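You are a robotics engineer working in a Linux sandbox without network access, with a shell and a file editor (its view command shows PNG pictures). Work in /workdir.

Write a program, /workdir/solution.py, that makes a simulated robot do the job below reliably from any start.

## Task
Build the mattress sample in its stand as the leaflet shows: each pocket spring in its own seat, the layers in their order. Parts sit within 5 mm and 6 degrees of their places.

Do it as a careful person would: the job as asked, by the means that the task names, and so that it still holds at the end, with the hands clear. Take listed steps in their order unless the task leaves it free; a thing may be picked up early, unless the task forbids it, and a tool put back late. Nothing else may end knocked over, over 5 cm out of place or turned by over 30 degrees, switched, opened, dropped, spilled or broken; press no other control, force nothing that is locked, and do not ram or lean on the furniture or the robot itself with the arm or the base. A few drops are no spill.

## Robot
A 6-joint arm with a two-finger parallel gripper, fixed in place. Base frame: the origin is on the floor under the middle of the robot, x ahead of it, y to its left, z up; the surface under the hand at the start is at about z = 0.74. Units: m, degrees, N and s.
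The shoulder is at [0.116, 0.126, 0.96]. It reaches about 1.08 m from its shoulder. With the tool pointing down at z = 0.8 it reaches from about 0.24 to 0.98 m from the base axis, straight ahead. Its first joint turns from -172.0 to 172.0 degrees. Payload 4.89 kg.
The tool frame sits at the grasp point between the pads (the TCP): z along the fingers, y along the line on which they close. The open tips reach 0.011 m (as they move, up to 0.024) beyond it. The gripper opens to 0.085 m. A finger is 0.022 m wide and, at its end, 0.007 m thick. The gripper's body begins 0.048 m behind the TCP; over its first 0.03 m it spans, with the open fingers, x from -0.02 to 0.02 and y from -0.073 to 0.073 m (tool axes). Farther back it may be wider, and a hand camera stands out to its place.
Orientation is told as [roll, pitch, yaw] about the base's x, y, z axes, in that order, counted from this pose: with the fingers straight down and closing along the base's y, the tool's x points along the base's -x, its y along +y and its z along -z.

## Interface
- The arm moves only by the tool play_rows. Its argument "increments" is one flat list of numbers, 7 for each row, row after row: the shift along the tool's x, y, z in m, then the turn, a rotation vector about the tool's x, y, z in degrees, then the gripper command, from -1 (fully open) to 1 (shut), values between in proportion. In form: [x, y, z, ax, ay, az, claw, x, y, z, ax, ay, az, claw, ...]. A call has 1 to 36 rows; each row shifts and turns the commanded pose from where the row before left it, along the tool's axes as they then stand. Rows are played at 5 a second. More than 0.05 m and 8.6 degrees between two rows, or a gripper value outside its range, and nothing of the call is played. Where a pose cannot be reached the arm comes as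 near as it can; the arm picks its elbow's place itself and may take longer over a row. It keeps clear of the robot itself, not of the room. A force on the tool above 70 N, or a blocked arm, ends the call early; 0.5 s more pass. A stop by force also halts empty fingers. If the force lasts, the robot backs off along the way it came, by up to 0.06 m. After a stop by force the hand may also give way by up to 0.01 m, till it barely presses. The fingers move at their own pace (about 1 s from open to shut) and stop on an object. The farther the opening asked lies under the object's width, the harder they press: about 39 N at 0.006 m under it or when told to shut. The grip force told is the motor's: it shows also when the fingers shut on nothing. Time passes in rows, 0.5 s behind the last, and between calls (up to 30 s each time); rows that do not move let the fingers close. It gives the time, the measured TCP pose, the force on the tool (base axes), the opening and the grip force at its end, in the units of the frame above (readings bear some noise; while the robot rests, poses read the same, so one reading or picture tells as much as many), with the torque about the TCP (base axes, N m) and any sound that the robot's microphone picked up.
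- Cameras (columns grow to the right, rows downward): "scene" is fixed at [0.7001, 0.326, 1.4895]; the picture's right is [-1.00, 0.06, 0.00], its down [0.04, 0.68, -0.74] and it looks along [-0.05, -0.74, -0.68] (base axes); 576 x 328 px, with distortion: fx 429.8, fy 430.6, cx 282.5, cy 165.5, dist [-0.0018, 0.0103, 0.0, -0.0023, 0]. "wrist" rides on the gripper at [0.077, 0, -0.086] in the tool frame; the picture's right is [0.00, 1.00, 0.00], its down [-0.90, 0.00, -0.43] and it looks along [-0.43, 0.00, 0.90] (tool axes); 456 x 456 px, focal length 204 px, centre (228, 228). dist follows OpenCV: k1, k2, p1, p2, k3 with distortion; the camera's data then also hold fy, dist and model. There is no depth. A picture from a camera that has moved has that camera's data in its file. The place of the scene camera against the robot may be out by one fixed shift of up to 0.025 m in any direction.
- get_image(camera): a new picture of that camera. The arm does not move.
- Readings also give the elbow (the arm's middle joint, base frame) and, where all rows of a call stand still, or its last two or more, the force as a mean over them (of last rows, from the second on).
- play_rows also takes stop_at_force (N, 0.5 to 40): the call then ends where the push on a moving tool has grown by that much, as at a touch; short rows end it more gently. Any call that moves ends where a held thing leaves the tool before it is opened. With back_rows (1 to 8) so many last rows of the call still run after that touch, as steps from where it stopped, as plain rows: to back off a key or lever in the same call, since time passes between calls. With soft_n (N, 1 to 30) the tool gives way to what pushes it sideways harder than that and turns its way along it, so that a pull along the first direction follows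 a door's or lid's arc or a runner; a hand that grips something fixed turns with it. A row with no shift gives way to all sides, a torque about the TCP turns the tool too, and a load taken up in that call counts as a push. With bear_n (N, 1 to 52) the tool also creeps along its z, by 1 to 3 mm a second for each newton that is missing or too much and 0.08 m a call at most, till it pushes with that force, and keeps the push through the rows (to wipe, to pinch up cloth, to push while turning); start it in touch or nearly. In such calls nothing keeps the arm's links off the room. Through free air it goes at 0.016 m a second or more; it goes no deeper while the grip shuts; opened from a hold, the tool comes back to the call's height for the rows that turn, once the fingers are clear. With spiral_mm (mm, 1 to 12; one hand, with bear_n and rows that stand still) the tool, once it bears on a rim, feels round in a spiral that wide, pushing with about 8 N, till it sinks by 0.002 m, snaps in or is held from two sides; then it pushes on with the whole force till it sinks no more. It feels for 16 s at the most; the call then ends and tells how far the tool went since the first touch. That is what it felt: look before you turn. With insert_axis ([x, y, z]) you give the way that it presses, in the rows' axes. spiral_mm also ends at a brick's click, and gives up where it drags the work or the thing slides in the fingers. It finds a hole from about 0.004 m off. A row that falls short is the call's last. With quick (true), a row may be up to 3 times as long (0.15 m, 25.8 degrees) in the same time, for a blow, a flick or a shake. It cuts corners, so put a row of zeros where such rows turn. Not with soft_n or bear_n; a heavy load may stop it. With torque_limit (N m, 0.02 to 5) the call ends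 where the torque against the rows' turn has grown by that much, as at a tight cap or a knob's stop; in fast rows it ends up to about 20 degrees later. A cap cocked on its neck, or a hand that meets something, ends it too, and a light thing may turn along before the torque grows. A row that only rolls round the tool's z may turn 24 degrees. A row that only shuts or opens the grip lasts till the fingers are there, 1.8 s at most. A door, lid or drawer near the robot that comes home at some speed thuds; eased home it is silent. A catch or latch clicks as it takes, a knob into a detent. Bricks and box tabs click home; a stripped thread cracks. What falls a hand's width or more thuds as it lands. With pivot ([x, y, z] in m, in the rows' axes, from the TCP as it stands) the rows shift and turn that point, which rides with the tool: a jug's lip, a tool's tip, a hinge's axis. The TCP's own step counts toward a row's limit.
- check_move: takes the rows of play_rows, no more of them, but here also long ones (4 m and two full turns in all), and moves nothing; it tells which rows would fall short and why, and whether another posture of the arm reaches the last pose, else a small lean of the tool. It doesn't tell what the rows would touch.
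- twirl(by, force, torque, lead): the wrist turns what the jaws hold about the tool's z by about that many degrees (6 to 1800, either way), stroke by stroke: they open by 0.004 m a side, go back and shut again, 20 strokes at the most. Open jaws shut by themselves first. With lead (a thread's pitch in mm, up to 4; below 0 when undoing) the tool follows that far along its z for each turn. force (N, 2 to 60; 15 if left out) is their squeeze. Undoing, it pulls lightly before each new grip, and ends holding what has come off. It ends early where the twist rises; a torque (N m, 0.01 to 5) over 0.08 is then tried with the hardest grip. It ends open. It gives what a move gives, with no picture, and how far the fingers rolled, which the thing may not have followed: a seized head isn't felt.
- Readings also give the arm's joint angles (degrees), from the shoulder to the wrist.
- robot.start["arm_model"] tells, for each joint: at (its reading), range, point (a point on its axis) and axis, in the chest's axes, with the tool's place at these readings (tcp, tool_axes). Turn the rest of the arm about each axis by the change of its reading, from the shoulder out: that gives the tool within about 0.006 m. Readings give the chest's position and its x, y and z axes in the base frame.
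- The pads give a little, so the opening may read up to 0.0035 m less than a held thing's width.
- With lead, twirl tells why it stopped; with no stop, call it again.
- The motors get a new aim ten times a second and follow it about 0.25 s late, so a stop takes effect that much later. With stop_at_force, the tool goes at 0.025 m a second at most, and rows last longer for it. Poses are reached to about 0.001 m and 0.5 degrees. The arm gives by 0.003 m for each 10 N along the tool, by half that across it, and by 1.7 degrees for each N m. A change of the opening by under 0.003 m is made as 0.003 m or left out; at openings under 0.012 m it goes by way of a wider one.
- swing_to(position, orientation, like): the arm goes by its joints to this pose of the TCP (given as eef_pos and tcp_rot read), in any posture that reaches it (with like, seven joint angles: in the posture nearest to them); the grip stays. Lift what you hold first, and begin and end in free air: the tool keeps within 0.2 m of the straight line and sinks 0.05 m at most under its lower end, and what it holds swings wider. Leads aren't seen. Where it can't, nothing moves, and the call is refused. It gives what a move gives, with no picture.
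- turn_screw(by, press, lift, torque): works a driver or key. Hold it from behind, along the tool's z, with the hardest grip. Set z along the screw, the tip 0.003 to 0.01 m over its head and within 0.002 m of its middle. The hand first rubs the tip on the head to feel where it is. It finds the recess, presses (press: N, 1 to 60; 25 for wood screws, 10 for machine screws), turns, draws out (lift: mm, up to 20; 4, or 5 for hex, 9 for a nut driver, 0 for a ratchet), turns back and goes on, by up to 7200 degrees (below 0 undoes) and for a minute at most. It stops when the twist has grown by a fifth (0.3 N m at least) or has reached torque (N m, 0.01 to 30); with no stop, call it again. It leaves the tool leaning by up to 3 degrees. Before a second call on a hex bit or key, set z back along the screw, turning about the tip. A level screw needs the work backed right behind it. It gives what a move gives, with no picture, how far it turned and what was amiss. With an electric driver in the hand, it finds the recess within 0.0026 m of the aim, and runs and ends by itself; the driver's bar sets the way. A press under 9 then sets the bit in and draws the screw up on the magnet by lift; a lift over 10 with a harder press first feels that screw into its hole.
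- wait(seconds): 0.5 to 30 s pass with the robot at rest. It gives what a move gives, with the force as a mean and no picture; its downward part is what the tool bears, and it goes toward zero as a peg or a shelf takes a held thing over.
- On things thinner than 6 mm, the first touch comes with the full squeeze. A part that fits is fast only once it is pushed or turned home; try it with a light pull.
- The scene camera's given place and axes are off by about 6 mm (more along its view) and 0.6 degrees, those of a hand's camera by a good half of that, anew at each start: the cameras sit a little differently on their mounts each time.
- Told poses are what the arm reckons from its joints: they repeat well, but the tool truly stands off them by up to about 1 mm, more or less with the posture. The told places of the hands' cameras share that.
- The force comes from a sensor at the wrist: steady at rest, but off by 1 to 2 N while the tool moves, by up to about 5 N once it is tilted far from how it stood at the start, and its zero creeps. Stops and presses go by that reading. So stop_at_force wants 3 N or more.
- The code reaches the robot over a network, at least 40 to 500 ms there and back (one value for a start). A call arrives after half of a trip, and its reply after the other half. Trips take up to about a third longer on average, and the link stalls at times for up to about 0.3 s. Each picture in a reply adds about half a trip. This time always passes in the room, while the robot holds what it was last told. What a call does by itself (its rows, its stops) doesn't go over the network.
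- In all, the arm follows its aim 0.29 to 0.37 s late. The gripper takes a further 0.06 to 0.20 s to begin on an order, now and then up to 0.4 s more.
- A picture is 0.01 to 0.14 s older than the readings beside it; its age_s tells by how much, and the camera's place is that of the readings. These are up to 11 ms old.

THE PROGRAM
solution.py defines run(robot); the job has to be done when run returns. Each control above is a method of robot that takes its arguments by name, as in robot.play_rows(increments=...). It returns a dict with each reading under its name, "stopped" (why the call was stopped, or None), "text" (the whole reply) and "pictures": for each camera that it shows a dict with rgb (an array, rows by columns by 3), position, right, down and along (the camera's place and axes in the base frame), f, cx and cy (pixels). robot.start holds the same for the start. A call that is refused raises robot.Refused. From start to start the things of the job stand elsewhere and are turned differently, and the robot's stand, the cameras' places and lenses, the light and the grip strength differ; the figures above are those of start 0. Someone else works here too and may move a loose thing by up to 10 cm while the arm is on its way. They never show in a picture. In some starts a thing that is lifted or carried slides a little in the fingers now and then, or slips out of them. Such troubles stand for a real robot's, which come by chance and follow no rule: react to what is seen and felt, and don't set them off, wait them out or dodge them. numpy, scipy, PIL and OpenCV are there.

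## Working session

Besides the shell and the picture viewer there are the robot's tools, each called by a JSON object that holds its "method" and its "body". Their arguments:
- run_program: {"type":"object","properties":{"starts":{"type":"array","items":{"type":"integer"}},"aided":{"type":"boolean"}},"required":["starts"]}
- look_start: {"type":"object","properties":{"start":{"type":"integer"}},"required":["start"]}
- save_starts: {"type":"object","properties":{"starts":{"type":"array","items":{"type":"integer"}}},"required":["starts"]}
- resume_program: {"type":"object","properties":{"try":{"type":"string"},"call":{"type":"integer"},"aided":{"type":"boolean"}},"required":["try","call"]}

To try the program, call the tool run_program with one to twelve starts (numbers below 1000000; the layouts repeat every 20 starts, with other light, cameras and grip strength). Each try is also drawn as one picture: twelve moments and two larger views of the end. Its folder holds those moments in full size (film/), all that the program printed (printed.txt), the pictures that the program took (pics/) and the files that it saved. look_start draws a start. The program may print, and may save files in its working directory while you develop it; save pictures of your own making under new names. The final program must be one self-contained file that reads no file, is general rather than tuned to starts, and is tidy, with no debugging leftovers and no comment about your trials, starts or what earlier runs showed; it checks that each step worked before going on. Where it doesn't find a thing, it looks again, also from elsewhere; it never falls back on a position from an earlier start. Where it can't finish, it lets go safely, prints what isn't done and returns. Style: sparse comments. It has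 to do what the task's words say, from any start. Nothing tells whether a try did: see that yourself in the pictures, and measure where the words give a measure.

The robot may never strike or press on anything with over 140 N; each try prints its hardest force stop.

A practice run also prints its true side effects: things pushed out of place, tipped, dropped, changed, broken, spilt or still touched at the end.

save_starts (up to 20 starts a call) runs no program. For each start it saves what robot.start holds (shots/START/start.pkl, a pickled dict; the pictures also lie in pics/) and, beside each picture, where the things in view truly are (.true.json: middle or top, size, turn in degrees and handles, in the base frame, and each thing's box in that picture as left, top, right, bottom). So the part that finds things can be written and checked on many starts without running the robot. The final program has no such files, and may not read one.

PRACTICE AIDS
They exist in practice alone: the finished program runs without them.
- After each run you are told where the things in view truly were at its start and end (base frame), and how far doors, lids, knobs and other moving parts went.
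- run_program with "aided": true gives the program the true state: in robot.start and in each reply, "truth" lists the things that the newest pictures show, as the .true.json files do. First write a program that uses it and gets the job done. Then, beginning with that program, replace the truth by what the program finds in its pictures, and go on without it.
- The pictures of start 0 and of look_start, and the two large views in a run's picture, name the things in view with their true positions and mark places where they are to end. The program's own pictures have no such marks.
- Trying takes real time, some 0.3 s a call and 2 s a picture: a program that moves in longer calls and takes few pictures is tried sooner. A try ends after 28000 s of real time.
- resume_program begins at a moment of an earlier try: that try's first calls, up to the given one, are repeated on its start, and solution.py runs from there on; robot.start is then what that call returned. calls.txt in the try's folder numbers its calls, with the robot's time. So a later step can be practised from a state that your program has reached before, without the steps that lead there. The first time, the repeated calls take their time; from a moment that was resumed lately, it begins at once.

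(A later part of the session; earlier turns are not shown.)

```bash
cd /workdir && cat src/b_vision.py
```

```text
# ---------------------------------------------------------------- vision

FLAT = (0.03, 0.03, 0.0002, 0.03, 0.03, 10)
SNUG = (0.001, 0.001, 0.0002, 0.03, 0.03, 0.4)
LOOSE = (0.003, 0.003, 0.003, 2, 2, 2)
FREE = (0.01, 0.01, 0.01, 8, 8, 8)
GOOD, FAIR, POOR = 0.75, 0.62, 0.5
RANDOM = np.random.default_rng(0)


class View:
    COARSE = 3

    def __init__(self, picture, tool=None, opening=OPEN, mount=None):
        self.rgb = cv2.GaussianBlur(np.asarray(picture["rgb"], np.float32), (0, 0), 0.6)
        self.told = pose(picture["position"])
        axes = np.c_[picture["right"], picture["down"], picture["along"]]
        self.told[:3, :3] = Rotation.from_matrix(axes).as_matrix()
        self.focal = np.array([picture["f"], picture.get("fy", picture["f"])])
        self.centre = np.array([picture["cx"], picture["cy"]]) - 0.5
        self.size = np.array(self.rgb.shape[1::-1])
        self.radial = picture.get("dist", (0, 0))[:2]
        self.tool = tool
        self.hand = [] if tool is None else [s.moved(tool) for s in hand_solids(opening)]
        self.grey, self.maps = np.median(self.rgb.reshape(-1, 3), 0), {}
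        self.set_mount(np.eye(4) if mount is None else mount)
        self.hide([])

    def set_mount(self, mount):
        self.camera = self.told @ mount
        self.eye = self.camera[:3, 3]
        u, v = np.meshgrid(*[np.arange(0, n, self.COARSE) + 1.0 for n in self.size])
        self.rays = np.dstack([(np.dstack([u, v]) - self.centre) / self.focal, np.ones_like(u)]) @ self.camera[:3, :3].T
        self.depths = {}

    def project(self, points):
        q = (points - self.eye) @ self.camera[:3, :3]
        xy = q[..., :2] / np.maximum(q[..., 2:], 0.01)
        if any(self.radial):
            r2 = np.minimum((xy ** 2).sum(-1, keepdims=True), 1)
            xy = xy * (1 + self.radial[0] * r2 + self.radial[1] * r2 ** 2)
        return xy * self.focal + self.centre, q[..., 2]

    def hide(self, solids):
        """Notes how far the camera sees before the hand or these solids block it."""
        reach = np.full(self.rays.shape[:2], 9, np.float32)
        for solid in self.hand + solids:
            if solid.distance(self.eye) > 0.012:
                if solid not in self.depths:
                    self.depths[solid] = solid.depth(self.eye, self.rays).astype(np.float32)
                reach = np.minimum(reach, self.depths[solid])
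        self.reach = cv2.erode(reach, np.ones((3, 3), np.uint8))

    def sight(self, points):
        """The pixels of points, and whether each is in the open."""
        uv, depth = self.project(points)
        pixel = np.clip(np.rint(uv), 0, self.size - 1).astype(int)
        u, v = pixel[..., 0], pixel[..., 1]
        framed = ((uv > 3) & (uv < self.size - 4)).all(-1) & (depth > 0.02)
        return u, v, framed & (depth < self.reach[v // self.COARSE, u // self.COARSE] + 0.012)

    def balance(self, table_points):
        u, v, seen = self.sight(table_points)
        if seen.sum() > 20:
            self.grey, self.maps = np.median(self.rgb[v[seen], u[seen]], 0), {}

    def likeness(self, colour):
        """How well each pixel, taken against the table's grey, fits the colour."""
        rgb = np.log((cv2.GaussianBlur(self.rgb, (0, 0), 1.0) + 4) / (self.grey + 4))
        light, red, blue = rgb.mean(2), rgb[..., 0] - rgb[..., 1], rgb[..., 2] - rgb[..., 1]
        if colour == "blue":
            return ramp(blue - red, 0.25, 0.42)
        if colour == "green":
            return ramp(-red, 0.06, 0.14) * ramp(-blue, 0.02, 0.09)
        if colour == "yellow":
            return ramp(-blue - 2 * np.maximum(red, 0), 0.12, 0.28) * ramp(light, -0.9, -0.6) * ramp(red, -0.12, -0.06)
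        if colour == "wood":
            return ramp(red, 0.08, 0.18) * ramp(red - blue, 0.2, 0.4) * ramp(red + 0.4 * blue, -0.05, 0.05)
        if colour == "slate":
            return ramp(-light, 0.12, 0.3) * ramp(blue, -0.01, 0.05) * ramp(red - blue, -0.35, -0.25)
        if colour == "print":
            detail = np.abs(rgb - cv2.GaussianBlur(rgb, (0, 0), 3)).mean(2)
            return ramp(cv2.GaussianBlur(np.minimum(detail, 0.03), (0, 0), 5), 0.008, 0.016)
        bright = min(0.3, 0.9 * np.log(255 / self.grey.mean()))
        return ramp(light, 0.05 * bright, bright) * ramp(-np.hypot(red, blue), -0.16, -0.08)

    def find_edges(self, points, tangents, kinds, span):
        """Offsets across an outline to the edges that the picture shows, with their strength."""
        uv = self.project(points)[0]
        along = unit(self.project(points + 0.0005 * tangents)[0] - uv)
        across = np.c_[-along[:, 1], along[:, 0]]
        steps = np.arange(-span - 1.5, span + 1.6, 0.5)
        line = uv[:, None] + steps[:, None] * across[:, None]
        profile = sum(cv2.remap(self.rgb, (line + k * along[:, None]).astype(np.float32), None, cv2.INTER_LINEAR,
                                borderMode=cv2.BORDER_REPLICATE) for k in (-1.5, 0, 1.5)) / 3
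        level = profile.mean((1, 2))[:, None] + 40
        slope = profile[:, 3:-1] - profile[:, 1:-3]
        grey = profile.mean(2)
        dip = (grey[:, 4:] + grey[:, :-4]) / 2 - grey[:, 2:-2]
        contrast = np.sqrt((slope ** 2).mean(2))
        responses = (contrast, slope.mean(2), 2 * dip, -dip, contrast)
        response = np.maximum(np.choose(kinds[:, None], responses), 0) / level
        left, mid, right = response[:, :-2], response[:, 1:-1], response[:, 2:]
        strength = ramp(mid, 0.005, 1) ** 0.5 * ((mid >= left) & (mid > right))
        offsets = steps[3:-3] + 0.25 * (left - right) / np.minimum(left - 2 * mid + right, -1e-9)
        best = np.arange(len(uv)), (strength * np.exp(-(steps[3:-3] / span) ** 2)).argmax(1)
        return across, np.clip(offsets[best], -span, span), ramp(mid[best], 0.008, 0.035) * (strength[best] > 0)


def edge_terms(shape, T, view, span):
    """Per open outline sample: offset in pixels, weight, derivatives by the shape's and the camera's pose, tangent."""
    local, tangents, kinds = shape.outline(view, T)
    seen = view.sight(apply(T, local))[2]
    if seen.sum() < 4:
        return np.zeros(0), np.zeros(0), np.zeros((0, 12)), np.zeros((0, 3))
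    local, tangents, points = local[seen], tangents[seen], apply(T, local[seen])
    across, offset, weight = view.find_edges(points, tangents @ T[:3, :3].T, kinds[seen], span)
    q = (points - view.eye) @ view.camera[:3, :3]
    g = np.c_[across * view.focal, -(across * view.focal * q[:, :2]).sum(1) / q[:, 2]] / q[:, 2:]
    own = g @ view.camera[:3, :3].T @ T[:3, :3]
    return offset, weight, np.c_[own, np.cross(local, own), -g, -np.cross(q, g)], tangents


def all_terms(shape, T, views, span):
    return [np.concatenate(column) for column in zip(*(edge_terms(shape, T, view, span) for view in views))]


def robust_step(terms, prior, drift, span):
    offset, weight, J, _ = terms
    step, scale, J = np.zeros(len(prior)), 0.3 + 0.5 * span, J[:, :len(prior)]
    for _ in range(4):
        w = weight / (1 + ((offset - J @ step) / scale) ** 2) ** 2
        step = np.linalg.solve((J.T * w) @ J + np.diag(prior), J.T @ (w * offset) - prior * drift)
    return step


def prior_of(spread):
    return 1 / np.r_[spread[:3], np.radians(spread[3:])] ** 2


def fit(shape, guess, views, spread, spans=(6, 4, 3, 2, 2)):
    """Refines a pose. spread: how far it may be off along (m) and about (degrees) its own axes."""
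    T = guess
    for span in spans:
        step = robust_step(all_terms(shape, T, views, span), prior_of(spread), to_twist(inverse(guess) @ T), span)
        T = T @ from_twist(step)
    return T


def support(shape, T, views):
    """How well the open outline lies on edges, lengthwise and crosswise alike; low where little of it shows."""
    offset, weight, _, tangents = all_terms(shape, T, views, 2)
    if not len(offset):
        return 0.0
    agree = weight * np.exp(-(offset / 1.4) ** 2)
    lengthwise = (np.abs(tangents[:, 0]) > 0.9) | shape.round
    shares = [agree[group].mean() for group in (lengthwise, ~lengthwise) if group.sum() >= 10] or [0.0]
    return np.prod(shares) ** (1 / len(shares)) * min(len(offset) / (0.25 * len(shape.outline(views[0], T)[0]) + 1), 1)


def exposure(shape, T, views):
    """The share of the outline that the best view would show."""
    return max(view.sight(apply(T, shape.outline(view, T)[0]))[2].sum() / max(len(shape.outline(view, T)[0]), 1) for view in views)


def calibrate(guess, views):
    """Fits the stand and the wrist camera's seat on its mount together."""
    T, mount = guess, np.eye(4)
    prior = np.r_[prior_of(FLAT), prior_of((0.003, 0.003, 0.004, 0.3, 0.3, 0.3))]
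    for span in (12, 10, 8, 6, 4, 3, 2, 2):
        drift = np.r_[to_twist(inverse(guess) @ T), to_twist(mount)]
        step = robust_step(all_terms(STAND, T, views, span), prior, drift, span)
        T, mount = T @ from_twist(step[:6]), mount @ from_twist(step[6:])
        for view in views:
            view.set_mount(mount)
    return T, mount


def coloured(points, views, colour):
    """Mean likeness of each row of points over the views that show them, and how many do."""
    total = count = 0
    for view in views:
        if colour not in view.maps:
            view.maps[colour] = view.likeness(colour)
        u, v, seen = view.sight(points)
        total, count = total + (view.maps[colour][v, u] * seen).sum(-1), count + seen.sum(-1)
    return total / np.maximum(count, 1), count / points.shape[-2]


def colour_merit(shape, poses, views):
    share, shown = coloured(apply(poses, shape.inside), views, shape.colour)
    return (share - 0.6 * coloured(apply(poses, shape.around), views, shape.colour)[0]) * np.minimum(shown / 0.6, 1)


def propose(shape, views, centres, turns, spread, count=10):
    """Distinct poses near the given centres and turns that the colours fit best."""
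    core = shape.inside.mean(0) * [0, 0, 1] + np.r_[np.zeros((1, 3)), ring(0.012, 0, 4)]
    share, shown = coloured(centres[:, None] + core, views, shape.colour)
    centres = centres[(share > 0.5) & (shown > 0.5)]
    if not len(centres):
        return []
    picks = RANDOM.permutation(len(centres) * len(turns))[:60000]
    poses = shifted(turns[picks % len(turns)], centres[picks // len(turns)])
    poses = poses[np.argsort(-coloured(apply(poses, shape.inside[::3]), views, shape.colour)[0])[:12000]]
    merit = colour_merit(shape, poses, views)
    marks = apply(poses, shape.inside[[0, -1]].mean(0) + np.outer((-1, 1), np.ptp(shape.inside, axis=0) / 2))
    jitter = np.minimum(np.r_[spread[:3], np.radians(spread[3:])], [0.008] * 3 + [0.12] * 3)
    chosen = []
    while len(chosen) < count and merit.max() > 0.1:
        best = merit.argmax()
        merit[np.linalg.norm(marks - marks[best], axis=2).max(1) < 0.025] = 0
        T = poses[best]
        for scale in (1, 1, 0.6, 0.6, 0.3, 0.3):
            tries = T @ from_twist(RANDOM.normal(size=(150, 6)) * jitter * scale * (np.arange(150) > 0)[:, None])
            T = tries[colour_merit(shape, tries, views).argmax()]
        chosen.append(T)
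    return chosen


def rate(shape, T, views):
    return support(shape, T, views) * ramp(coloured(apply(T, shape.inside), views, shape.colour)[0], 0.1, 0.5)


def best_fit(shape, guesses, views, spread, plausible=lambda T: True):
    fitted = filter(plausible, (fit(shape, T, views, spread, (8, 6, 4, 3, 2, 2)) for T in guesses))
    return max(((rate(shape, T, views), T) for T in fitted), key=lambda c: c[0], default=(0, None))


def slid(T):
    """Guesses along a long shape's length, where its outline tells least."""
    return [T @ pose((x, 0, 0)) for x in np.arange(-3, 4) * 0.01]


def search(shape, views, centres, turns, spread, plausible=lambda T: True):
    """The rating and the pose of the best match for a shape."""
    guesses = propose(shape, views, centres, turns, spread)
    if shape.one_sided and spread is FREE:
        guesses += [T @ pose(roll=180) for T in guesses]
    best = best_fit(shape, guesses, views, spread, plausible)
    if best[0] > 0.3 and not shape.round:
        return max(best, best_fit(shape, slid(best[1]), views, spread, plausible), key=lambda c: c[0])
    return best


def spins(step, full=180, start=0.0, pitch=0.0):
    return np.array([pose(yaw=start + yaw, pitch=pitch) for yaw in np.arange(0, full, step)])


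def patch(T, x, y, heights, step):
    """Points over the table within ranges x and y of a frame."""
    points = apply(T, grid(np.arange(*x, step), np.arange(*y, step), np.zeros(1)))
    return np.vstack([np.c_[points[:, :2], np.full(len(points), TABLE + h)] for h in heights])
```

```bash
cd /workdir && cat src/c_world.py src/d_arm.py
```

```text
# ---------------------------------------------------------------- what is where

class Thing:
    def __init__(self, shape):
        self.shape, self.last_seen = shape, None
        self.put(None)

    def put(self, T):
        self.pose = T
        self.solids = [] if T is None else [s.moved(T) for s in self.shape.solids]
        self.last_seen = self.last_seen if T is None else T


def levelled(shape, T):
    """The same pose with z up where the shape allows, and a spring's y level."""
    if T[2, 2] < 0 and not shape.one_sided:
        T = T @ pose(roll=180)
    return T @ pose(yaw=np.degrees(np.arctan2(-T[2, 1], -T[2, 0]))) if shape.round else T


def aligned(shape, T, like):
    """The pose that means the same for the shape and is turned most like another."""
    if not shape.one_sided and T[:3, 2] @ like[:3, 2] < 0:
        T = T @ pose(roll=180)
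    yaw = heading(inverse(T) @ like)
    return T @ pose(yaw=yaw if shape.round else 180 * round(yaw / 180))


def misfit(shape, T, place):
    """How far a part is from a place, in m and degrees."""
    return apart(T, place), turn_between(aligned(shape, T, place), place)


class World:
    STEPS = ((FOAM,), (WHITE, BLUE, BLUE, WHITE), (FELT,), (LATEX,), (QUILT,))

    def __init__(self):
        self.stand, self.leaflet = Thing(STAND), Thing(LEAFLET)
        self.parts = [Thing(shape) for step in self.STEPS for shape in step]

    def solids(self, without=None):
        return [s for thing in (self.stand, self.leaflet, *self.parts) if thing is not without for s in thing.solids]

    def places(self):
        """For each step of the leaflet, the shapes and their poses in the stand."""
        steps, level = [], BOARD
        for shapes in self.STEPS:
            frame, xs, height = self.stand.pose, (0,), shapes[0].height
            if shapes[0].round:
                xs, level, foam = SEATS, level - SEAT_DEPTH, self.holder(*steps[0][0])
                if foam:
                    frame = pose((*foam.pose[:2, 3], TABLE), heading(frame) + wrap(2 * (heading(foam.pose) - heading(frame))) / 2)
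            steps.append([(shape, frame @ pose((x, 0, level + height / 2))) for shape, x in zip(shapes, xs)])
            level += height
        return steps

    def progress(self):
        """The parts that sit right, and the next step's free places as (step, index)."""
        seated = []
        for number, step in enumerate(self.places()):
            holders = [self.holder(*place) for place in step]
            seated += filter(None, holders)
            if not all(holders):
                return seated, [(number, i) for i, holder in enumerate(holders) if not holder]
        return seated, []

    def place(self, slot):
        return self.places()[slot[0]][slot[1]]

    def holder(self, shape, place):
        for part in self.parts:
            if part.shape is shape and part.pose is not None:
                off, turn = misfit(shape, part.pose, place)
                if off < 0.0042 and turn < 4.5:
                    return part
        return None

    def in_stand(self, part):
        if part.pose is None:
            return False
        points = apply(inverse(self.stand.pose) @ part.pose, part.shape.hull)
        return bool((np.abs(points[:, :2]) < (0.135, 0.036)).all(1).any())

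    def covered(self, part):
        """Whether another part lies on this one."""
        above = apply(part.pose, part.shape.hull * 0.8) + np.outer((0.012, 0.025), (0, 0, 1))[:, None]
        higher = [p for p in self.parts if p.pose is not None and p.pose[2, 3] > part.pose[2, 3] + 0.008]
        return clearance(above, [s for p in higher for s in p.solids]) < 0

    def lost(self):
        return [part for part in self.parts if part.pose is None]

    def prepare(self, views, thing):
        for view in views:
            view.hide(self.solids(without=thing))

    def balance(self, view):
        view.hide(self.solids())
        view.balance(patch(self.stand.pose, (-0.55, 0.55), (-0.25, 0.3), (0,), 0.012))

    def move_stand(self, T):
        T = T if T[:2, 1] @ T[:2, 3] > 0 else T @ pose(yaw=180)
        if self.stand.pose is not None:
            change = T @ inverse(self.stand.pose)
            for part in filter(self.in_stand, self.parts):
                part.put(change @ part.pose)
        self.stand.put(T)

    def stand_stays(self, view):
        self.prepare([view], self.stand)
        T = fit(STAND, self.stand.pose, [view], SNUG, (2, 2))
        return exposure(STAND, T, [view]) < 0.25 or support(STAND, T, [view]) > POOR

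    def track_stand(self, views):
        """Follows the stand in views from several sides; tells whether it was seen."""
        self.prepare(views, self.stand)
        rating, T = best_fit(STAND, [self.stand.pose], views, FLAT)
        if rating < GOOD:
            rating, T = search(STAND, views, patch(T, (-0.15, 0.15), (-0.15, 0.15), (0,), 0.008), spins(4), FLAT)
        if rating > FAIR:
            self.move_stand(T)
        return rating > FAIR

    def find_leaflet(self, views):
        self.prepare(views, self.leaflet)
        behind = patch(self.stand.pose, (-0.35, 0.35), (0.12, 0.45), (0,), 0.015)
        rating, T = search(LEAFLET, views, behind, spins(5, 61, heading(self.stand.pose) - 30), FLAT)
        if rating > POOR:
            self.leaflet.put(T)

    def resting(self, part):
        """The part's pose set exactly level, if it stands on the table or in its place, and its play there."""
        if tilt(part.pose) < 4 and abs(part.pose[2, 3] - TABLE - part.shape.height / 2) < 0.004:
            return pose((*part.pose[:2, 3], TABLE + part.shape.height / 2), heading(part.pose)), FLAT
        for shape, place in sum(self.places(), []):
            if self.holder(shape, place) is part:
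                return pose((*part.pose[:2, 3], place[2, 3]), heading(part.pose)), SNUG
        return part.pose, LOOSE

    def track(self, part, views):
        """Checks a part at its known pose; tells whether it is there, or None where too little shows."""
        self.prepare(views, part)
        shape, (guess, play) = part.shape, self.resting(part)
        if exposure(shape, guess, views) < 0.45:
            return None
        T = fit(shape, guess, views, play, (2, 2) if play is SNUG else (6, 4, 3, 2, 2))
        rating = support(shape, T, views)
        if rating < GOOD:
            free = fit(shape, guess, views, LOOSE)
            rating, T = max((rating, T), (support(shape, free, views) - 0.15, free), key=lambda c: c[0])
        if rating < FAIR or not self.plausible(part, T):
            return False
        part.put(levelled(shape, T))
        return True

    def take_stock(self, views):
        """Checks the known things in views from several sides, and searches them for the others."""
        if self.leaflet.pose is None:
            self.find_leaflet(views)
        for part in self.parts[::-1]:
            if part.pose is not None and self.track(part, views) is False:
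                part.put(None)
        area = patch(self.stand.pose, (-0.75, 0.75), (-0.4, 0.55), (0,), 0.008)
        for part in sorted(self.lost(), key=lambda p: (p.shape.colour == "white", p.shape.round)):
            self.find(part, views, area)

    def plausible(self, part, T):
        """Parts neither sink into the table nor into each other."""
        points = apply(T, np.r_[part.shape.hull, 0.1 * part.shape.hull[::5]])
        return points[:, 2].min() > TABLE - 0.005 and clearance(points, self.solids(without=part)) > -0.009

    def find(self, part, views, area):
        """Looks for a part where it last was, then over an area: standing as usual first, then in any attitude."""
        self.prepare(views, part)
        shape, plausible = part.shape, lambda T: self.plausible(part, T)
        attitudes = [(area + [0, 0, shape.height / 2], spins(180 if shape.round else 4), FLAT)]
        if shape.round:
            attitudes.append((area + [0, 0, shape.width / 2], spins(8, pitch=90), (0.0005, 0.02, 0.02, 10, 2, 0.1)))
        space = np.vstack([area[RANDOM.random(len(area)) < 0.5] + [0, 0, h] for h in np.arange(0.012, 0.22, 0.009)])
        turns = from_twist(np.c_[np.zeros((3000, 3)), Rotation.random(3000, random_state=0).as_rotvec()])
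        best = best_fit(shape, [] if part.last_seen is None else [part.last_seen], views, LOOSE, plausible)
        for centres, turns, spread in attitudes + [(space, turns, FREE)]:
            best = max(best, search(shape, views, centres, turns, spread, plausible), key=lambda c: c[0])
            if best[0] > GOOD:
                break
        part.put(levelled(shape, best[1]) if best[0] > POOR else None)


# ---------------------------------------------------------------- the arm

class Trouble(Exception):
    """A step did not work; the job takes stock and tries again."""


@lru_cache(maxsize=None)
def hand_points(opening, step):
    return np.vstack([s.surface(step) for s in hand_solids(opening)])


class Arm:
    UPPER, FOREARM, SIDE, WRIST, HAND = 0.425, 0.392, 0.134, 0.1, 0.242
    # The first joint's limit beside the robot's mast, by the upper arm's lean.
    MAST = ((26, 35, 40, 46, 61), (-107, -112, -115, -121, -145))

    def __init__(self, robot):
        self.robot = robot
        self.base = np.add(robot.start["chest position"], robot.start["arm_model"]["point"][0])
        self.body = Solid.between((-0.15, -0.17, 0.5), (0.2, 0.17, 1.1))
        self.asked = OPEN
        self.read(robot.start)
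        self.aim = self.tool

    def read(self, reply):
        roll, pitch, yaw = reply["tcp_rot"]
        self.tool = pose(reply["eef_pos"], yaw, pitch, roll) @ DOWN
        self.opening, self.squeeze = reply["width"], reply["grasp_force"]
        self.stopped = reply["stopped"]

    def posture(self, tools):
        """For tool poses: the margin to the arm's limits in degrees, the last joint, and points along the links."""
        along = tools[:, :3, 2]
        wrist = tools[:, :3, 3] - self.HAND * along - self.base
        radius = np.maximum(np.hypot(wrist[:, 0], wrist[:, 1]), 0.2)
        turn = np.arctan2(wrist[:, 1], wrist[:, 0]) - np.arcsin(self.SIDE / radius)
        out = np.c_[np.cos(turn), np.sin(turn), 0 * turn]
        left = np.cross([0, 0, 1], out)
        axis = unit(np.cross(along, left))
        end = wrist - self.WRIST * axis - self.SIDE * left
        span = np.linalg.norm(end, axis=1)
        rise = np.arccos(np.clip((self.UPPER ** 2 + span ** 2 - self.FOREARM ** 2) / (2 * self.UPPER * span), -1, 1))
        lean = np.arctan2((end * out).sum(1), end[:, 2]) - rise
        roll = np.degrees(np.arctan2((np.cross(tools[:, :3, 0], axis) * along).sum(1), -(axis * tools[:, :3, 0]).sum(1)))
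        margin = np.min([np.degrees(turn) - np.interp(np.degrees(lean), *self.MAST), 2 * np.degrees(rise) - 12,
                         172 - np.abs(roll), 200 * (radius - 0.3)], axis=0)
        elbow = self.UPPER * (np.sin(lean)[:, None] * out + np.cos(lean)[:, None] * [0, 0, 1])
        links = [wrist - 0.5 * self.WRIST * axis, end + self.SIDE * left, end + 0.06 * left, end, (2 * end + elbow) / 3]
        return margin, roll, np.stack(links, 1) + self.base

    def rows(self, path):
        steps = inverse(np.concatenate([self.aim[None], path[:-1]])) @ path
        turns = Rotation.from_matrix(steps[:, :3, :3]).as_rotvec(degrees=True)
        return np.c_[steps[:, :3, 3], turns, np.full(len(path), 1 - 2 * self.asked / OPEN)]

    def agrees(self, path):
        """Whether the robot's own check lets the path pass."""
        coarse = path[np.unique(np.linspace(0, len(path) - 1, 30).round().astype(int))]
        try:
            return "fall short" not in self.robot.check_move(increments=self.rows(coarse).ravel().tolist())["text"]
        except self.robot.Refused:
            return False

    def follow(self, path, **options):
        """Plays a path; ends early, with self.stopped set, at a touch or a slip."""
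        rows = self.rows(np.concatenate([path, path[-1:]]))
        for start in range(0, len(rows), 36):
            reply = self.robot.play_rows(increments=rows[start:start + 36].ravel().tolist(), **options)
            self.read(reply)
            self.aim = self.tool.copy()
            if turn_between(path[-1], self.tool) < 0.6:
                # The reading lags small turns, so rows count mostly from the commanded orientation.
                self.aim[:3, :3] = between(path[-1], self.tool, 4)[0, :3, :3]
            if self.stopped:
                return
            if "out of reach" in reply["text"]:
                raise Trouble("a pose was out of reach")

    def go(self, goal, step=0.025, **options):
        count = int(max(apart(self.tool, goal) / step, turn_between(self.tool, goal) / 5)) + 1
        self.follow(between(self.aim, goal, count), **options)

    def feel(self, goal):
        """Goes slowly, and tells whether a touch ended the move."""
        self.go(goal, 0.005, stop_at_force=4)
        return bool(self.stopped)

    def grip(self, opening):
        self.asked = opening
        self.follow(self.aim[None])

    def holds(self):
        """Soft parts push back only weakly, so a low reading is taken again."""
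        if self.squeeze < 1:
            self.squeeze = self.robot.wait(seconds=0.5)["grasp_force"]
        return self.squeeze >= 1

    def picture(self, camera):
        return self.robot.get_image(camera=camera)["pictures"][camera]
```

```bash
cd /workdir && cat src/e_plan.py
```

```text
# ---------------------------------------------------------------- planning

HOVER, LIFT = 0.075, 0.025


def grips(shape):
    """Ways to hold a part, plainest first: a cost, and the tool's pose in the part's frame.

    The wrist camera should see a seat or an end of a held layer.
    """
    if shape.round:
        ways = [(abs(pitch) / 15, pose((0, 0, 0.03), pitch=pitch)) for pitch in range(-90, 91, 15)]
    else:
        ways = []
        for pitch, shift in product((0, 15, -15, 30, 45, 60), (0, -0.012, -0.025, -0.04, -0.06, -0.08, 0.02, 0.04, 0.06, 0.08)):
            a = np.radians(pitch)
            height = (0.011 + tip_travel(SHUT)) * np.cos(a) + 0.011 * abs(np.sin(a)) + 0.001 - shape.height / 2
            T = pose((shift, 0, height), pitch=pitch)
            ends = apply(inverse(T @ DOWN), np.array([[-0.128, 0, shape.height / 2], [0.128, 0, shape.height / 2]]))
            sight = np.degrees(np.arctan2(ends[:, 0] - 0.077, ends[:, 2] + 0.086))
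            blind = shape is not FOAM and not ((sight < 19) & (sight > -57)).any()
            ways.append((abs(pitch) / 15 + 20 * abs(shift) + 600 * shift ** 2 + 3 * blind, T))
    return [(cost, T @ DOWN) for cost, T in sorted(ways, key=lambda way: way[0])]


def crowding(room):
    return 3 * ramp(0.008 - room, 0, 0.005)


def turn_path(start, goal, spin):
    """Orientations from start to goal, by share of the way, turning about the vertical the short or long way."""
    change = Rotation.from_matrix(goal[:3, :3] @ start[:3, :3].T)
    yaw = wrap(2 * np.degrees(np.arctan2(*change.as_quat()[2:])))
    swing = (Rotation.from_euler("z", -yaw, degrees=True) * change).as_rotvec()
    yaw -= spin * 360 * np.sign(yaw)

    def at(share):
        turn = Rotation.from_rotvec(np.outer(share, (0, 0, np.radians(yaw)))) * Rotation.from_rotvec(np.outer(share, swing))
        return turn.as_matrix() @ start[:3, :3]
    return abs(yaw) + np.degrees(np.linalg.norm(swing)), at


class Planner:
    def __init__(self, arm, world):
        self.arm, self.world = arm, world
        self.whim = 0.0

    def obstacles(self, without=None):
        return self.world.solids(without) + [self.arm.body]

    def room(self, tool, rise, solids):
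        """The open hand's clearance on its way straight down to a pose; negative where it cannot go."""
        if tool[2, 2] > -0.45 or apply(tool, hand_points(0.05, 0.02))[:, 2].min() < TABLE:
            return -1
        tools = np.array([raised(tool, z) for z in np.linspace(0, rise, int(rise / 0.012) + 2)])
        margin, _, links = self.arm.posture(tools)
        if margin.min() < 0.7 or links[..., 2].min() < TABLE + 0.07 or clearance(links, solids, 0.07) < 0.07:
            return -1
        return clearance(apply(tools, hand_points(READY, 0.007)), solids, 0.01)

    def routes(self, start, goal, part=None, seat=None):
        """Clear paths between two tool poses, cheapest first. A part in the hand travels low."""
        a, b = start[:3, 3], goal[:3, 3]
        solids = self.obstacles(part)
        hand = hand_points(READY, 0.02)
        laden = hand if part is None else np.r_[hand, apply(seat, part.shape.hull)]
        under = 0 if part is None else TABLE - (laden @ start[:3, :3].T)[:, 2].min()
        vias = (a + b)[:2] / 2 + grid(*[np.arange(-3, 4) * 0.09] * 2)
        detours = np.linalg.norm(vias - a[:2], axis=1) + np.linalg.norm(vias - b[:2], axis=1) - np.linalg.norm((a - b)[:2])
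        vias = [(0, a[:2], 0), (0, b[:2], 1)] + [(0.08, v, share) for v in vias[detours < 0.3] for share in (1, 0.5, 0)]
        floors = [z for z in np.arange(0.82, 1.12, 0.035) if z > min(a[2], b[2])] + [0]
        options = []
        for (turn, at), floor, (cost, via, share) in product([turn_path(start, goal, spin) for spin in (0, 1)], floors, vias):
            first, second = max(floor, a[2]), max(floor, b[2])
            corners = np.array([a, [*a[:2], first], [*via, first], [*via, second], [*b[:2], second], b])
            lengths = np.linalg.norm(np.diff(corners, axis=0), axis=1)
            shares = np.array([0, 0, share, share, 1, 1])
            effort = lengths + 0.001 * turn * np.diff(shares)
            drop = 0 if part is None else (corners[1:, 2] + corners[:-1, 2]) / 2 - under
            options.append((cost + (effort * (1 + 6 * drop)).sum(), corners, lengths, shares, turn, at))
        for _, corners, lengths, shares, turn, at in sorted(options, key=lambda option: option[0]):
            counts = np.ceil(np.maximum(lengths / 0.025, np.diff(shares) * turn / 6) - 1e-6).astype(int)
            along = np.concatenate([[0]] + [leg + np.r_[np.arange(1, n + 1), n] / n for leg, n in enumerate(counts) if n])
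            path = np.tile(np.eye(4), (len(along), 1, 1))
            path[:, :3, 3] = np.stack([np.interp(along, range(6), c) for c in corners.T], 1)
            path[:, :3, :3] = at(np.interp(along, range(6), shares))
            margin, roll, links = self.arm.posture(path)
            if margin.min() < min(0, margin[0] - 0.2) or np.abs(np.diff(roll)).max(initial=0) > 90:
                continue
            level = (along >= 1) & (along <= 4) & (along > 0)
            if level.any() and clearance(apply(path[level], laden), solids, 0.018) < 0.018:
                continue
            if clearance(apply(path[along > 4], hand) if along[-1] > 4 else b, solids, 0.002) < 0.002:
                continue
            if clearance(links, solids, 0.065) >= 0.065:
                yield path

    def viewpoints(self, spot, yaw):
        """Tool poses from which the wrist camera looks down on a spot, best first."""
        azimuth = max(np.arctan2(spot[1], spot[0]), np.radians(-65))
        inward = unit(0.55 * np.array([np.cos(azimuth), np.sin(azimuth), 0]) - [*spot[:2], 0])
        for back in np.arange(0, 0.45, 0.06):
            lean = from_twist(np.r_[0, 0, 0, 0.7 * np.arctan2(back, 0.4) * np.cross([0, 0, 1], inward)])
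            tool = shifted(lean @ pose(yaw=yaw) @ DOWN, [*spot[:2], 1.135] + back * inward) @ pose((-0.077, 0, 0.086))
            if self.arm.posture(tool[None])[0][0] > 1:
                yield tool

    def variants(self, shape, T):
        """The poses that mean the same for this shape."""
        if not shape.round:
            return [T, T @ pose(yaw=180)]
        if tilt(T) < 10:
            T = T @ pose(yaw=heading(self.world.stand.pose) - heading(T))
        ends = [T] if tilt(T) < 45 else [T, T @ pose(roll=180)]
        return [end @ turn for end in ends for turn in spins(15, 360)]

    def targets(self, part, slot):
        """Poses to put a part in, with their costs: its slot or, without one, a free spot on the table."""
        shape, stand = part.shape, self.world.stand.pose
        if slot:
            place = self.world.place(slot)[1]
            toward_middle = 180 * ((inverse(stand) @ place)[0, 3] < 0)
            turns = (0, 180, -20, 20, 160, 200) if shape.round else (0, 180)
            return [(0.3 * shape.round * k, place @ pose(yaw=toward_middle + turn)) for k, turn in enumerate(turns)]
        rests = [(0, shape.height / 2, 0)] + [(5, shape.width / 2, pitch) for pitch in (90, -90) if shape.round]
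        solids, found = self.obstacles(part), []
        for x, y, (cost, height, pitch) in product((0, -0.1, 0.1, -0.2, 0.2), (-0.15, -0.19, 0.15), rests):
            spot = stand @ pose((x, y, height))
            ease = self.arm.posture((pose(spot[:3, 3], np.degrees(np.arctan2(spot[1, 3], spot[0, 3]))) @ DOWN)[None])[0][0]
            for T in spot @ spins(45, 360, pitch=pitch):
                if ease > 3 and clearance(apply(T, shape.hull), solids) > 0.035:
                    found.append((cost + 3 * apart(T, part.pose) + ramp(12 - ease, 0, 9), T))
        return found

    def headroom(self, part, target, slot):
        """How far above its target a part moves in."""
        if not slot:
            return 0.04
        return 0.122 if part.shape.round else max(TABLE + RIM + 0.022 - target[2, 3] + part.shape.height / 2, 0.022)

    def landings(self, part, seat, slot, targets):
        """The targets that the hand can serve, holding the part so, with their costs; cheapest first."""
        solids, count = self.obstacles(part), 0
        for cost, target in sorted(targets, key=lambda t: t[0]):
            room = self.room(target @ inverse(seat), max(self.headroom(part, target, slot), 0.06), solids)
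            if room > 0.003:
                yield cost + crowding(room) + self.whim * RANDOM.random(), target
                count += 1
                if count == 6:
                    return

    def approaches(self, part, seat, slot, target, start):
        """Where the hand stops to look before it puts the part down: beside the stand, or else above the target."""
        above = raised(target @ inverse(seat), self.headroom(part, target, slot))
        beside = [shifted(above, side * self.world.stand.pose[:3, 1]) for side in (-0.09, 0.09)] if slot else []
        stops = sorted(beside, key=lambda T: apart(T, start)) + [above]
        return [T for T in stops if self.arm.posture(between(above, T, 4))[0].min() > 0.3]

    def grasp(self, part, slot):
        """The tool's pose and its grip for taking a part so that it can go to the slot, or None."""
        targets, solids = self.targets(part, slot), self.obstacles()
        best, least = None, np.inf
        for cost, grip in grips(part.shape):
            if cost >= least or (slot and part.shape.round and cost > 2):
                break
            rooms = [(T @ grip, self.room(T @ grip, HOVER, solids)) for T in self.variants(part.shape, part.pose)]
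            picks = [(crowding(room) + self.whim * RANDOM.random() + turn_between(self.arm.tool, tool) / 400, tool)
                     for tool, room in rooms if room > 0.003]
            seat = inverse(grip)
            landings = list(self.landings(part, seat, slot, targets)) if picks else []
            pairs = [(cost + a + b + self.wrist_travel(tool, target @ grip) / 300, tool, target)
                     for (a, tool), (b, target) in product(picks, landings)]
            for total, tool, target in sorted(pairs, key=lambda pair: pair[0])[:2]:
                start = raised(tool, LIFT)
                stops = self.approaches(part, seat, slot, target, start) if total < least else []
                if any(self.linked(start, stop, part, seat) for stop in stops) and self.linked(self.arm.tool, raised(tool, HOVER)):
                    best, least = (tool, grip), total
        return best

    def linked(self, *journey):
        return next(self.routes(*journey), None) is not None

    def wrist_travel(self, a, b):
        return np.ptp(self.arm.posture(np.array([a, b]))[1])

    def next_move(self):
        """The part to take, its slot (None for a spot on the table) and the grasp."""
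        world = self.world
        seated, slots = world.progress()
        loose = [p for p in world.parts if p not in seated and p.pose is not None]
        strays = [p for p in loose if world.in_stand(p)]
        wanted = []
        for slot in slots:
            shape, place = world.place(slot)
            wanted += [(p, slot) for p in sorted(loose, key=lambda p: apart(p.pose, place)) if p.shape is shape]
        moves = [(p, slot) for p, slot in wanted if not strays or strays == [p]]
        moves += [(p, None) for p in strays or dict.fromkeys(p for p, _ in wanted)]
        near = [other for other in loose if any(other is not p and apart(other.pose, p.pose) < 0.16 for p, _ in moves)]
        for part, slot in moves + [(p, None) for p in near]:
            grasp = None if world.covered(part) else self.grasp(part, slot)
            if grasp:
                return part, slot, *grasp
        raise Trouble("no part of the next step can be taken")
```

```bash
cd /workdir && cat src/f_job.py; cat src/z_debug.py; cat dev/ed.py dev/d.sh
```

```text
# ---------------------------------------------------------------- the job

class Job:
    ROUNDS = 32
    # Spots in the stand's frame to look at, each with the hand's yaw against the stand.
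    NEAR = ((-0.3, 0.07, 90), (0, 0.07, 90), (0.3, 0.07, 90), (0.12, 0, 180), (-0.12, 0, 0))
    WIDE = ((-0.5, 0.15, 30), (-0.3, -0.2, 60), (0, -0.22, 90), (0.3, -0.2, 120), (0.5, 0.15, 150), (0, 0.2, 160))

    def __init__(self, robot):
        self.arm, self.world = Arm(robot), World()
        self.planner = Planner(self.arm, self.world)
        self.mount = None
        self.held = self.seat = None
        self.unsure, self.doubts = True, []

    # ---- moving

    def mind(self, touch_expected=False):
        """Checks the move just made for a slip or a collision."""
        arm, part = self.arm, self.held
        if part:
            part.put(arm.tool @ self.seat)
            if not arm.holds():
                self.held = None
                part.put(None)
                raise Trouble(f"the {part.shape.name} slipped out of the fingers")
        if arm.stopped and not touch_expected:
            raise Trouble(f"the arm stopped: {arm.stopped}")

    def go(self, goal, step=0.02):
        self.arm.go(goal, step)
        self.mind()

    def feel(self, goal):
        """Moves slowly; tells how far short of the goal a touch ended the move."""
        touched = self.arm.feel(goal)
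        self.mind(touch_expected=True)
        return apart(self.arm.tool, goal) if touched else 0.0

    def travel(self, goals):
        """Takes a clear route to the first goal that has one; tells whether there was any."""
        for goal in goals:
            for path in islice(self.planner.routes(self.arm.tool, goal, self.held, self.seat), 0, 40, 7):
                if self.arm.agrees(path):
                    self.arm.follow(path)
                    self.mind()
                    return True
        return False

    def rise(self, height):
        """Goes straight up, as far as the arm reaches."""
        for z in np.arange(height - self.arm.tool[2, 3], 0.005, -0.02):
            if self.arm.posture(between(self.arm.tool, raised(self.arm.tool, z), 8))[0].min() > -0.5:
                return self.go(raised(self.arm.tool, z))

    # ---- looking

    def view(self):
        view = View(self.arm.picture("wrist"), self.arm.tool, self.arm.opening, self.mount)
        if self.world.stand.pose is not None:
            self.world.balance(view)
        return view

    def views_of(self, spots):
        stand = self.world.stand.pose
        return [self.view() for x, y, yaw in spots
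                if self.travel(self.planner.viewpoints((stand @ pose((x, y, 0)))[:3, 3], heading(stand) + yaw))]

    def find_stand(self):
        """Takes a hint from the scene camera, and sweeps the table where that does not lead to the stand."""
        table = patch(pose(), (-0.6, 1.1), (-1.1, 1.1), (0,), 0.012)
        self.rise(1.06)
        for azimuth in (None, -45, 0, -85, 40, 80):
            if azimuth is not None:
                self.travel(self.planner.viewpoints((pose(yaw=azimuth) @ pose((0.6, 0, 0)))[:3, 3], azimuth))
            for camera in ("scene", "wrist"):
                view = self.view() if camera == "wrist" else View(self.arm.picture(camera))
                view.balance(patch(self.arm.tool, (-0.3, 0.3), (-0.3, 0.3), (0,), 0.03))
                rating, T = search(STAND, [view], table, spins(4), FLAT)
                if rating > 0.4 and self.confirm_stand(T):
                    return
        raise Trouble("the stand was not found")

    def confirm_stand(self, hint):
        outward = hint[:3, 1] * np.sign(hint[:2, 1] @ hint[:2, 3])
        self.travel(self.planner.viewpoints(hint[:3, 3], np.degrees(np.arctan2(outward[1], outward[0]))))
        view = self.view()
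        view.balance(patch(hint, (-0.4, 0.4), (-0.2, 0.2), (0,), 0.03))
        rating, T = search(STAND, [view], patch(hint, (-0.1, 0.1), (-0.1, 0.1), (0,), 0.007), spins(4), FLAT)
        if rating > POOR:
            self.world.move_stand(T)
        return rating > POOR

    def survey(self):
        """Looks at everything from several sides, and further afield for what is missing."""
        world = self.world
        if world.stand.pose is None:
            self.find_stand()
        views = self.views_of(self.NEAR)
        if len(views) < 2:
            raise Trouble("the hand has no way to its viewpoints")
        if self.mount is None:
            world.prepare(views, world.stand)
            T, mount = calibrate(best_fit(STAND, slid(world.stand.pose), views, FLAT)[1], views)
            if support(STAND, T, views) > FAIR:
                self.mount = mount
                world.move_stand(T)
        if self.mount is None or not world.track_stand(views):
            world.stand.put(None)
            raise Trouble("the stand is not where it was seen")
        world.take_stock(views)
        for part in world.lost():
            if part.pose is None and part.last_seen is not None:
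                x, y = (inverse(world.stand.pose) @ part.last_seen)[:2, 3]
                views += self.views_of([(x + dx, min(y + dy, 0.2), yaw) for dx, dy, yaw in ((-0.1, 0, 20), (0, -0.1, 90), (0.1, 0, 160))])
                world.take_stock(views[-6:])
        if world.lost():
            world.take_stock(views[:5] + self.views_of(self.WIDE))
        self.unsure, self.doubts = False, []

    def look(self):
        """Checks the part in the hand and those near it in a new picture."""
        world, view = self.world, self.view()
        if self.held:
            self.measure_held(view)
        for part in world.parts:
            if part is not self.held and part.pose is not None and not world.covered(part):
                if np.linalg.norm((part.pose - view.tool)[:2, 3]) < 0.17 and world.track(part, [view]) is False:
                    self.doubts.append(part)
        return view

    def between_fingers(self, part, guess, view, spread):
        """The rating and the pose of a part in or next to the grip."""
        self.world.prepare([view], part)
        shape, best = part.shape.squeezed(self.arm.opening), (0, guess)
        others = [pose((0, 0, 0.007)), pose((0.006, 0, 0)), pose((-0.006, 0, 0)), pose(pitch=8), pose(pitch=-8)]
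        for number, change in enumerate([pose()] + others * bool(self.held)):
            T = fit(shape, view.tool @ change @ inverse(view.tool) @ guess, [view], spread, (10, 7, 4, 3, 2, 2))
            best = max(best, (support(shape, T, [view]) - 0.08 * (number > 0), T), key=lambda c: c[0])
            if best[0] > GOOD:
                break
        return best

    def measure_held(self, view):
        shape = self.held.shape
        spread = (0.004, 0.004, 0.005, 3, 3, 0.01) if shape.round else (0.002, 0.002, 0.005, 0.3, 3, 1)
        rating, T = self.between_fingers(self.held, view.tool @ self.seat, view, spread)
        if rating < POOR:
            raise Trouble(f"the {shape.name} is not in the fingers as it was taken")
        self.seat = inverse(view.tool) @ T
        self.held.put(T)

    # ---- handling

    def reach_next(self):
        """Brings the open hand above the next part, following it if it has been moved."""
        for _ in range(4):
            part, slot, planned, grip = self.planner.next_move()
            self.arm.asked = READY
            if not self.travel([raised(planned, HOVER)]):
                raise Trouble(f"there is no clear way to the {part.shape.name}")
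            self.look()
            if self.doubts:
                raise Trouble(f"the {self.doubts[0].shape.name} is not where it was seen")
            tool = aligned(part.shape, part.pose, planned @ inverse(grip)) @ grip
            if apart(tool, planned) < 0.01 and turn_between(tool, planned) < 6:
                if self.planner.room(tool, HOVER, self.planner.obstacles()) > 0.0015:
                    return part, slot, tool, grip
        raise Trouble("the next part does not stay where it was seen")

    def pick(self, part, tool, grip):
        arm, shape = self.arm, part.shape
        self.go(raised(tool, HOVER))
        if self.feel(tool) > 0.003:
            raise Trouble(f"the hand met something on its way down to the {shape.name}")
        guess, play = self.world.resting(part)
        rating, T = self.between_fingers(part, guess, self.view(), LOOSE if play is LOOSE else (0.003, 0.003, 0.0003, 0.1, 0.1, 1))
        if rating < POOR or apart(T, guess) > 0.006:
            raise Trouble(f"the {shape.name} is not where it was seen")
        arm.grip(SHUT)
        if not arm.holds():
            raise Trouble(f"the fingers closed on nothing instead of the {shape.name}")
        seat = aligned(shape, inverse(arm.tool) @ T, inverse(grip))
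        seat[1, 3] = 0
        self.held, self.seat = part, seat
        self.go(raised(arm.tool, LIFT), 0.01)

    def carry(self, slot):
        """Takes the held part to where it can move in; gives the target, or None if there is no way."""
        part, planner = self.held, self.planner
        options = planner.landings(part, self.seat, slot, planner.targets(part, slot))
        for _, target in sorted(options, key=lambda o: o[0] + planner.wrist_travel(self.arm.tool, o[1] @ inverse(self.seat)) / 300):
            if self.travel(planner.approaches(part, self.seat, slot, target, self.arm.tool)):
                return target
        return None

    def insert(self, slot, target):
        """Lowers the held part into its slot; tells whether it sits right there."""
        part, shape = self.held, self.held.shape

        def tool_at(height):
            places = [T for _, T in self.planner.targets(part, slot)]
            return raised(min(places, key=lambda T: turn_between(T, target)), height) @ inverse(self.seat)

        if not self.world.stand_stays(self.look()):
            raise Trouble("the stand is not where it was seen")
        headroom = self.planner.headroom(part, target, slot)
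        if any(map(self.world.in_stand, self.doubts)) or slot not in self.world.progress()[1]:
            raise Trouble("a part in the stand has shifted")
        if not self.travel([tool_at(headroom)]):
            return False
        entry = 0.016 if shape.round else max(headroom - 0.014, 0.012)
        for _ in range(3):
            self.go(tool_at(headroom))
            short = self.feel(tool_at(entry))
            if not short:
                self.look()
                self.go(tool_at(entry))
                self.feel(tool_at(-0.001))
            self.measure_held(self.view())
            off, turn = misfit(shape, part.pose, self.world.place(slot)[1])
            if off < 0.003 and turn < 3:
                return True
            print(f"The {shape.name} stopped {1000 * off:.0f} mm and {turn:.0f} degrees off its place; lifting it again.")
            self.go(raised(self.arm.tool, tool_at(headroom)[2, 3] - self.arm.tool[2, 3]), 0.01)
            self.look()
        return False

    def set_aside(self):
        """Puts the held part on a free spot of the table, or else down where it is."""
        part = self.held
        target = self.carry(None)
        if target is None:
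            lowest = apply(part.pose, part.shape.hull)[:, 2].min()
            self.feel(raised(self.arm.tool, TABLE - lowest))
        else:
            try:
                self.measure_held(self.view())
            except Trouble as trouble:
                print(f"Putting it down as it is: {trouble}.")
            self.go(raised(target, 0.03) @ inverse(self.seat))
            self.feel(raised(target, -0.001) @ inverse(self.seat))
        self.release()

    def release(self):
        self.held = self.seat = None
        self.arm.grip(READY)
        self.rise(self.arm.tool[2, 3] + HOVER)

    def transfer(self):
        part, slot, tool, grip = self.reach_next()
        self.pick(part, tool, grip)
        target = self.carry(slot) if slot else None
        if target is not None and self.insert(slot, target):
            self.release()
        else:
            self.unsure = bool(slot)
            self.set_aside()
        self.look()

    def back_off(self):
        """Leaves the hand empty and clear of the things."""
        if self.held:
            self.rise(self.arm.tool[2, 3] + LIFT)
            self.set_aside()
        elif self.arm.asked != READY:
            self.arm.grip(READY)
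        self.rise(max(self.arm.tool[2, 3], TABLE + RIM + 0.04))

    def done(self):
        return not self.world.progress()[1]

    def build(self):
        troubled = False
        for _ in range(self.ROUNDS):
            try:
                if troubled:
                    self.back_off()
                    troubled = False
                if self.unsure or self.doubts:
                    self.survey()
                if self.done():
                    return
                self.transfer()
                self.planner.whim = 0.0
            except Trouble as trouble:
                print(f"Taking stock again: {trouble}.")
                troubled = self.unsure = True
                self.planner.whim += 0.5

    def finish(self):
        try:
            self.back_off()
            self.rise(1.06)
        except Trouble as trouble:
            print(f"While leaving: {trouble}.")
        seated = [] if self.world.stand.pose is None else self.world.progress()[0]
        missing = [part.shape.name for part in self.world.parts if part not in seated]
        print("Not in place: " + ", ".join(missing) + "." if missing else "The sample is built.")


def run(robot):
    job = Job(robot)
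    job.build()
    job.finish()


# ================================================================ DEV ONLY
import pickle, time, traceback, builtins
_LOG, _OUT = [], open("debug.txt", "w")
def dbg(*a):
    _OUT.write(" ".join(str(x) for x in a) + "\n"); _OUT.flush()
_TROUBLES = [0]
def print(*a):
    builtins.print(*a); dbg("PRINT", *a)
    if str(a[0]).startswith("Taking"):
        _TROUBLES[0] += 1
        if _TROUBLES[0] > LIMIT: raise RuntimeError("too many troubles")
LIMIT = 6
def mm(v): return np.round(np.asarray(v) * 1000, 1).tolist()
class _Spy:
    def __init__(s, r): s.r, s.start, s.Refused, s.truth, s.t, s.n = r, r.start, r.Refused, None, 0, 0
    def play_rows(s, **k):
        r = s.r.play_rows(**k); s.t = r["time"]; s.last = r; s.n += 1
        if r["stopped"] or "out of reach" in r["text"]: dbg("   stop", s.n, r["stopped"], r["eef_pos"], r["ft_force"], r["width"], r["grasp_force"], "" if r["stopped"] else r["text"][:200])
        return r
    def wait(s, **k):
        r = s.r.wait(**k); s.n += 1; dbg("   wait", r["width"], r["grasp_force"]); return r
    def check_move(s, **k):
        r = s.r.check_move(**k); s.n += 1
        if "fall short" in r["text"]: dbg("   check", r["text"][:150])
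        return r
    def get_image(s, **k):
        r = s.r.get_image(**k); s.truth = r.get("truth"); s.pic = r["pictures"][k["camera"]]; s.n += 1
        return r
def _wrap(cls, name, after):
    f = getattr(cls, name)
    def g(self, *a, **k):
        r = f(self, *a, **k); after(self, r, *a); return r
    setattr(cls, name, g)
def _true(shape, T):
    ts = [t for t in (SPY.truth or [])[:8] if t["name"] in getattr(shape, "name", "stand") or (shape.round and "spring" in t["name"])]
    if T is None or not ts: return ""
    t = min(ts, key=lambda t: np.linalg.norm(t["centre"] - T[:3, 3]))
    return f"err {mm((T[:3, 3] - t['centre']) @ JOB.world.stand.pose[:3, :3])} tilt {t['tilt']}"
def _rel(T):
    if T is None: return None
    D = inverse(JOB.world.stand.pose) @ T
    return f"{mm(D[:3, 3])} yaw {heading(D):.1f} tilt {tilt(D):.1f}"
def _view(job, v):
    import sys
    tag = [sys._getframe(k).f_code.co_name for k in (2, 3)]
    _LOG.append(dict(cam="wrist", pic=SPY.pic, tool=job.arm.tool, width=job.arm.opening, truth=SPY.truth, mount=job.mount, tag=tag[0] + "<" + tag[1], call=SPY.n,
                     poses=[t.pose for t in (job.world.stand, job.world.leaflet, *job.world.parts)], held=job.held and job.world.parts.index(job.held), seat=job.seat))
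    cam = inverse(job.arm.tool @ pose((.077, 0, -.086)) @ pose(pitch=-25.5) @ pose(yaw=90)) @ v.told
    dbg(f" pic {len(_LOG) - 1} call {SPY.n} t {SPY.t} {tag} z {job.arm.tool[2, 3]:.3f} w {job.arm.opening} f {job.arm.squeeze} cam {mm(cam[:3, 3])}")
_wrap(Job, "view", _view)
_wrap(Job, "measure_held", lambda j, r, v: dbg("   held", mm(j.seat[:3, 3]), np.round(np.degrees(to_twist(DOWN @ j.seat)[3:]), 1).tolist(), "at", _rel(j.held.pose), _true(j.held.shape, j.held.pose)))
_wrap(Job, "between_fingers", lambda j, r, p, *a: dbg(f"   fingers {r[0]:.2f}"))
_wrap(Job, "go", lambda j, r, g, *a: dbg("   go", mm((inverse(g) @ j.arm.tool)[:3, 3]), np.round(np.degrees(to_twist(inverse(g) @ j.arm.tool)[3:]), 2).tolist()))
_wrap(Job, "feel", lambda j, r, g: dbg("   feel", mm((inverse(g) @ j.arm.tool)[:3, 3]), np.round(np.degrees(to_twist(inverse(g) @ j.arm.tool)[3:]), 2).tolist(), SPY.last["ft_force"]))
_wrap(Job, "survey", lambda j, r: dbg("SURVEY mount", mm(j.mount[:3, 3]), "stand", mm(j.world.stand.pose[:2, 3]), "leaflet", _rel(j.world.leaflet.pose), *[f"\n    {p.shape.name} {_rel(p.pose)} {_true(p.shape, p.pose)}" for p in j.world.parts]))
_wrap(World, "track", lambda w, r, p, v: r is not None and (len(v) == 1 or not r) and dbg("   track", p.shape.name, r, _rel(p.pose), p.pose is not None and f"{support(p.shape, p.pose, v):.2f}", _true(p.shape, p.pose)))
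_wrap(World, "find", lambda w, r, p, v, *a: dbg("   find", p.shape.name, len(v), _rel(p.pose), p.pose is not None and f"{rate(p.shape, p.pose, v):.2f}", _true(p.shape, p.pose)))
_wrap(World, "track_stand", lambda w, r, v: r is not None and dbg("   stand", r, mm(w.stand.pose[:2, 3]), f"{heading(w.stand.pose):.2f} {support(STAND, w.stand.pose, v):.2f} exp {exposure(STAND, w.stand.pose, v):.2f}"))
_wrap(World, "stand_stays", lambda w, r, v: dbg("   stays", r, f"{support(STAND, w.stand.pose, [v]):.2f} exp {exposure(STAND, w.stand.pose, [v]):.2f}"))
_wrap(Planner, "next_move", lambda p, r: dbg("MOVE", r[0].shape.name, r[1], "tool in part", mm((inverse(r[0].pose) @ r[2])[:3, 3]), f"lean {180 - tilt(r[2]):.0f}"))
def run(robot):
    global SPY, JOB
    SPY = _Spy(robot); t0 = time.process_time()
    JOB = Job(SPY)
    try:
        JOB.build(); JOB.finish()
    except Exception:
        dbg(traceback.format_exc()); builtins.print(traceback.format_exc()[-200:])
    dbg("END t", SPY.t, "cpu", round(time.process_time() - t0), "pics", len(_LOG))
    pickle.dump(_LOG, open("log.pkl", "wb"))
def sub(f,a,b):
    s=open(f).read(); assert s.count(a)==1,(f,s.count(a),a); open(f,'w').write(s.replace(a,b))
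def block(f,start,end,new):
    s=open(f).read(); i=s.index(start); j=s.index(end,i+1) if end else len(s); open(f,'w').write(s[:i]+new+s[j:])
A,B,C,D,E,F,Z=['/workdir/src/'+x for x in('a_shapes.py','b_vision.py','c_world.py','d_arm.py','e_plan.py','f_job.py','z_debug.py')]
#!/bin/sh
# compact debug view: d.sh run [from-pattern]
grep -v -e "^   go" -e "views_of" -e "^    [a-z]" runs/$1/debug.txt | sed -e 's/ cam \[.*//' -e 's/the force on the tool changed.*tool got/F/' -e "s/', '/</" | cut -c1-190
```

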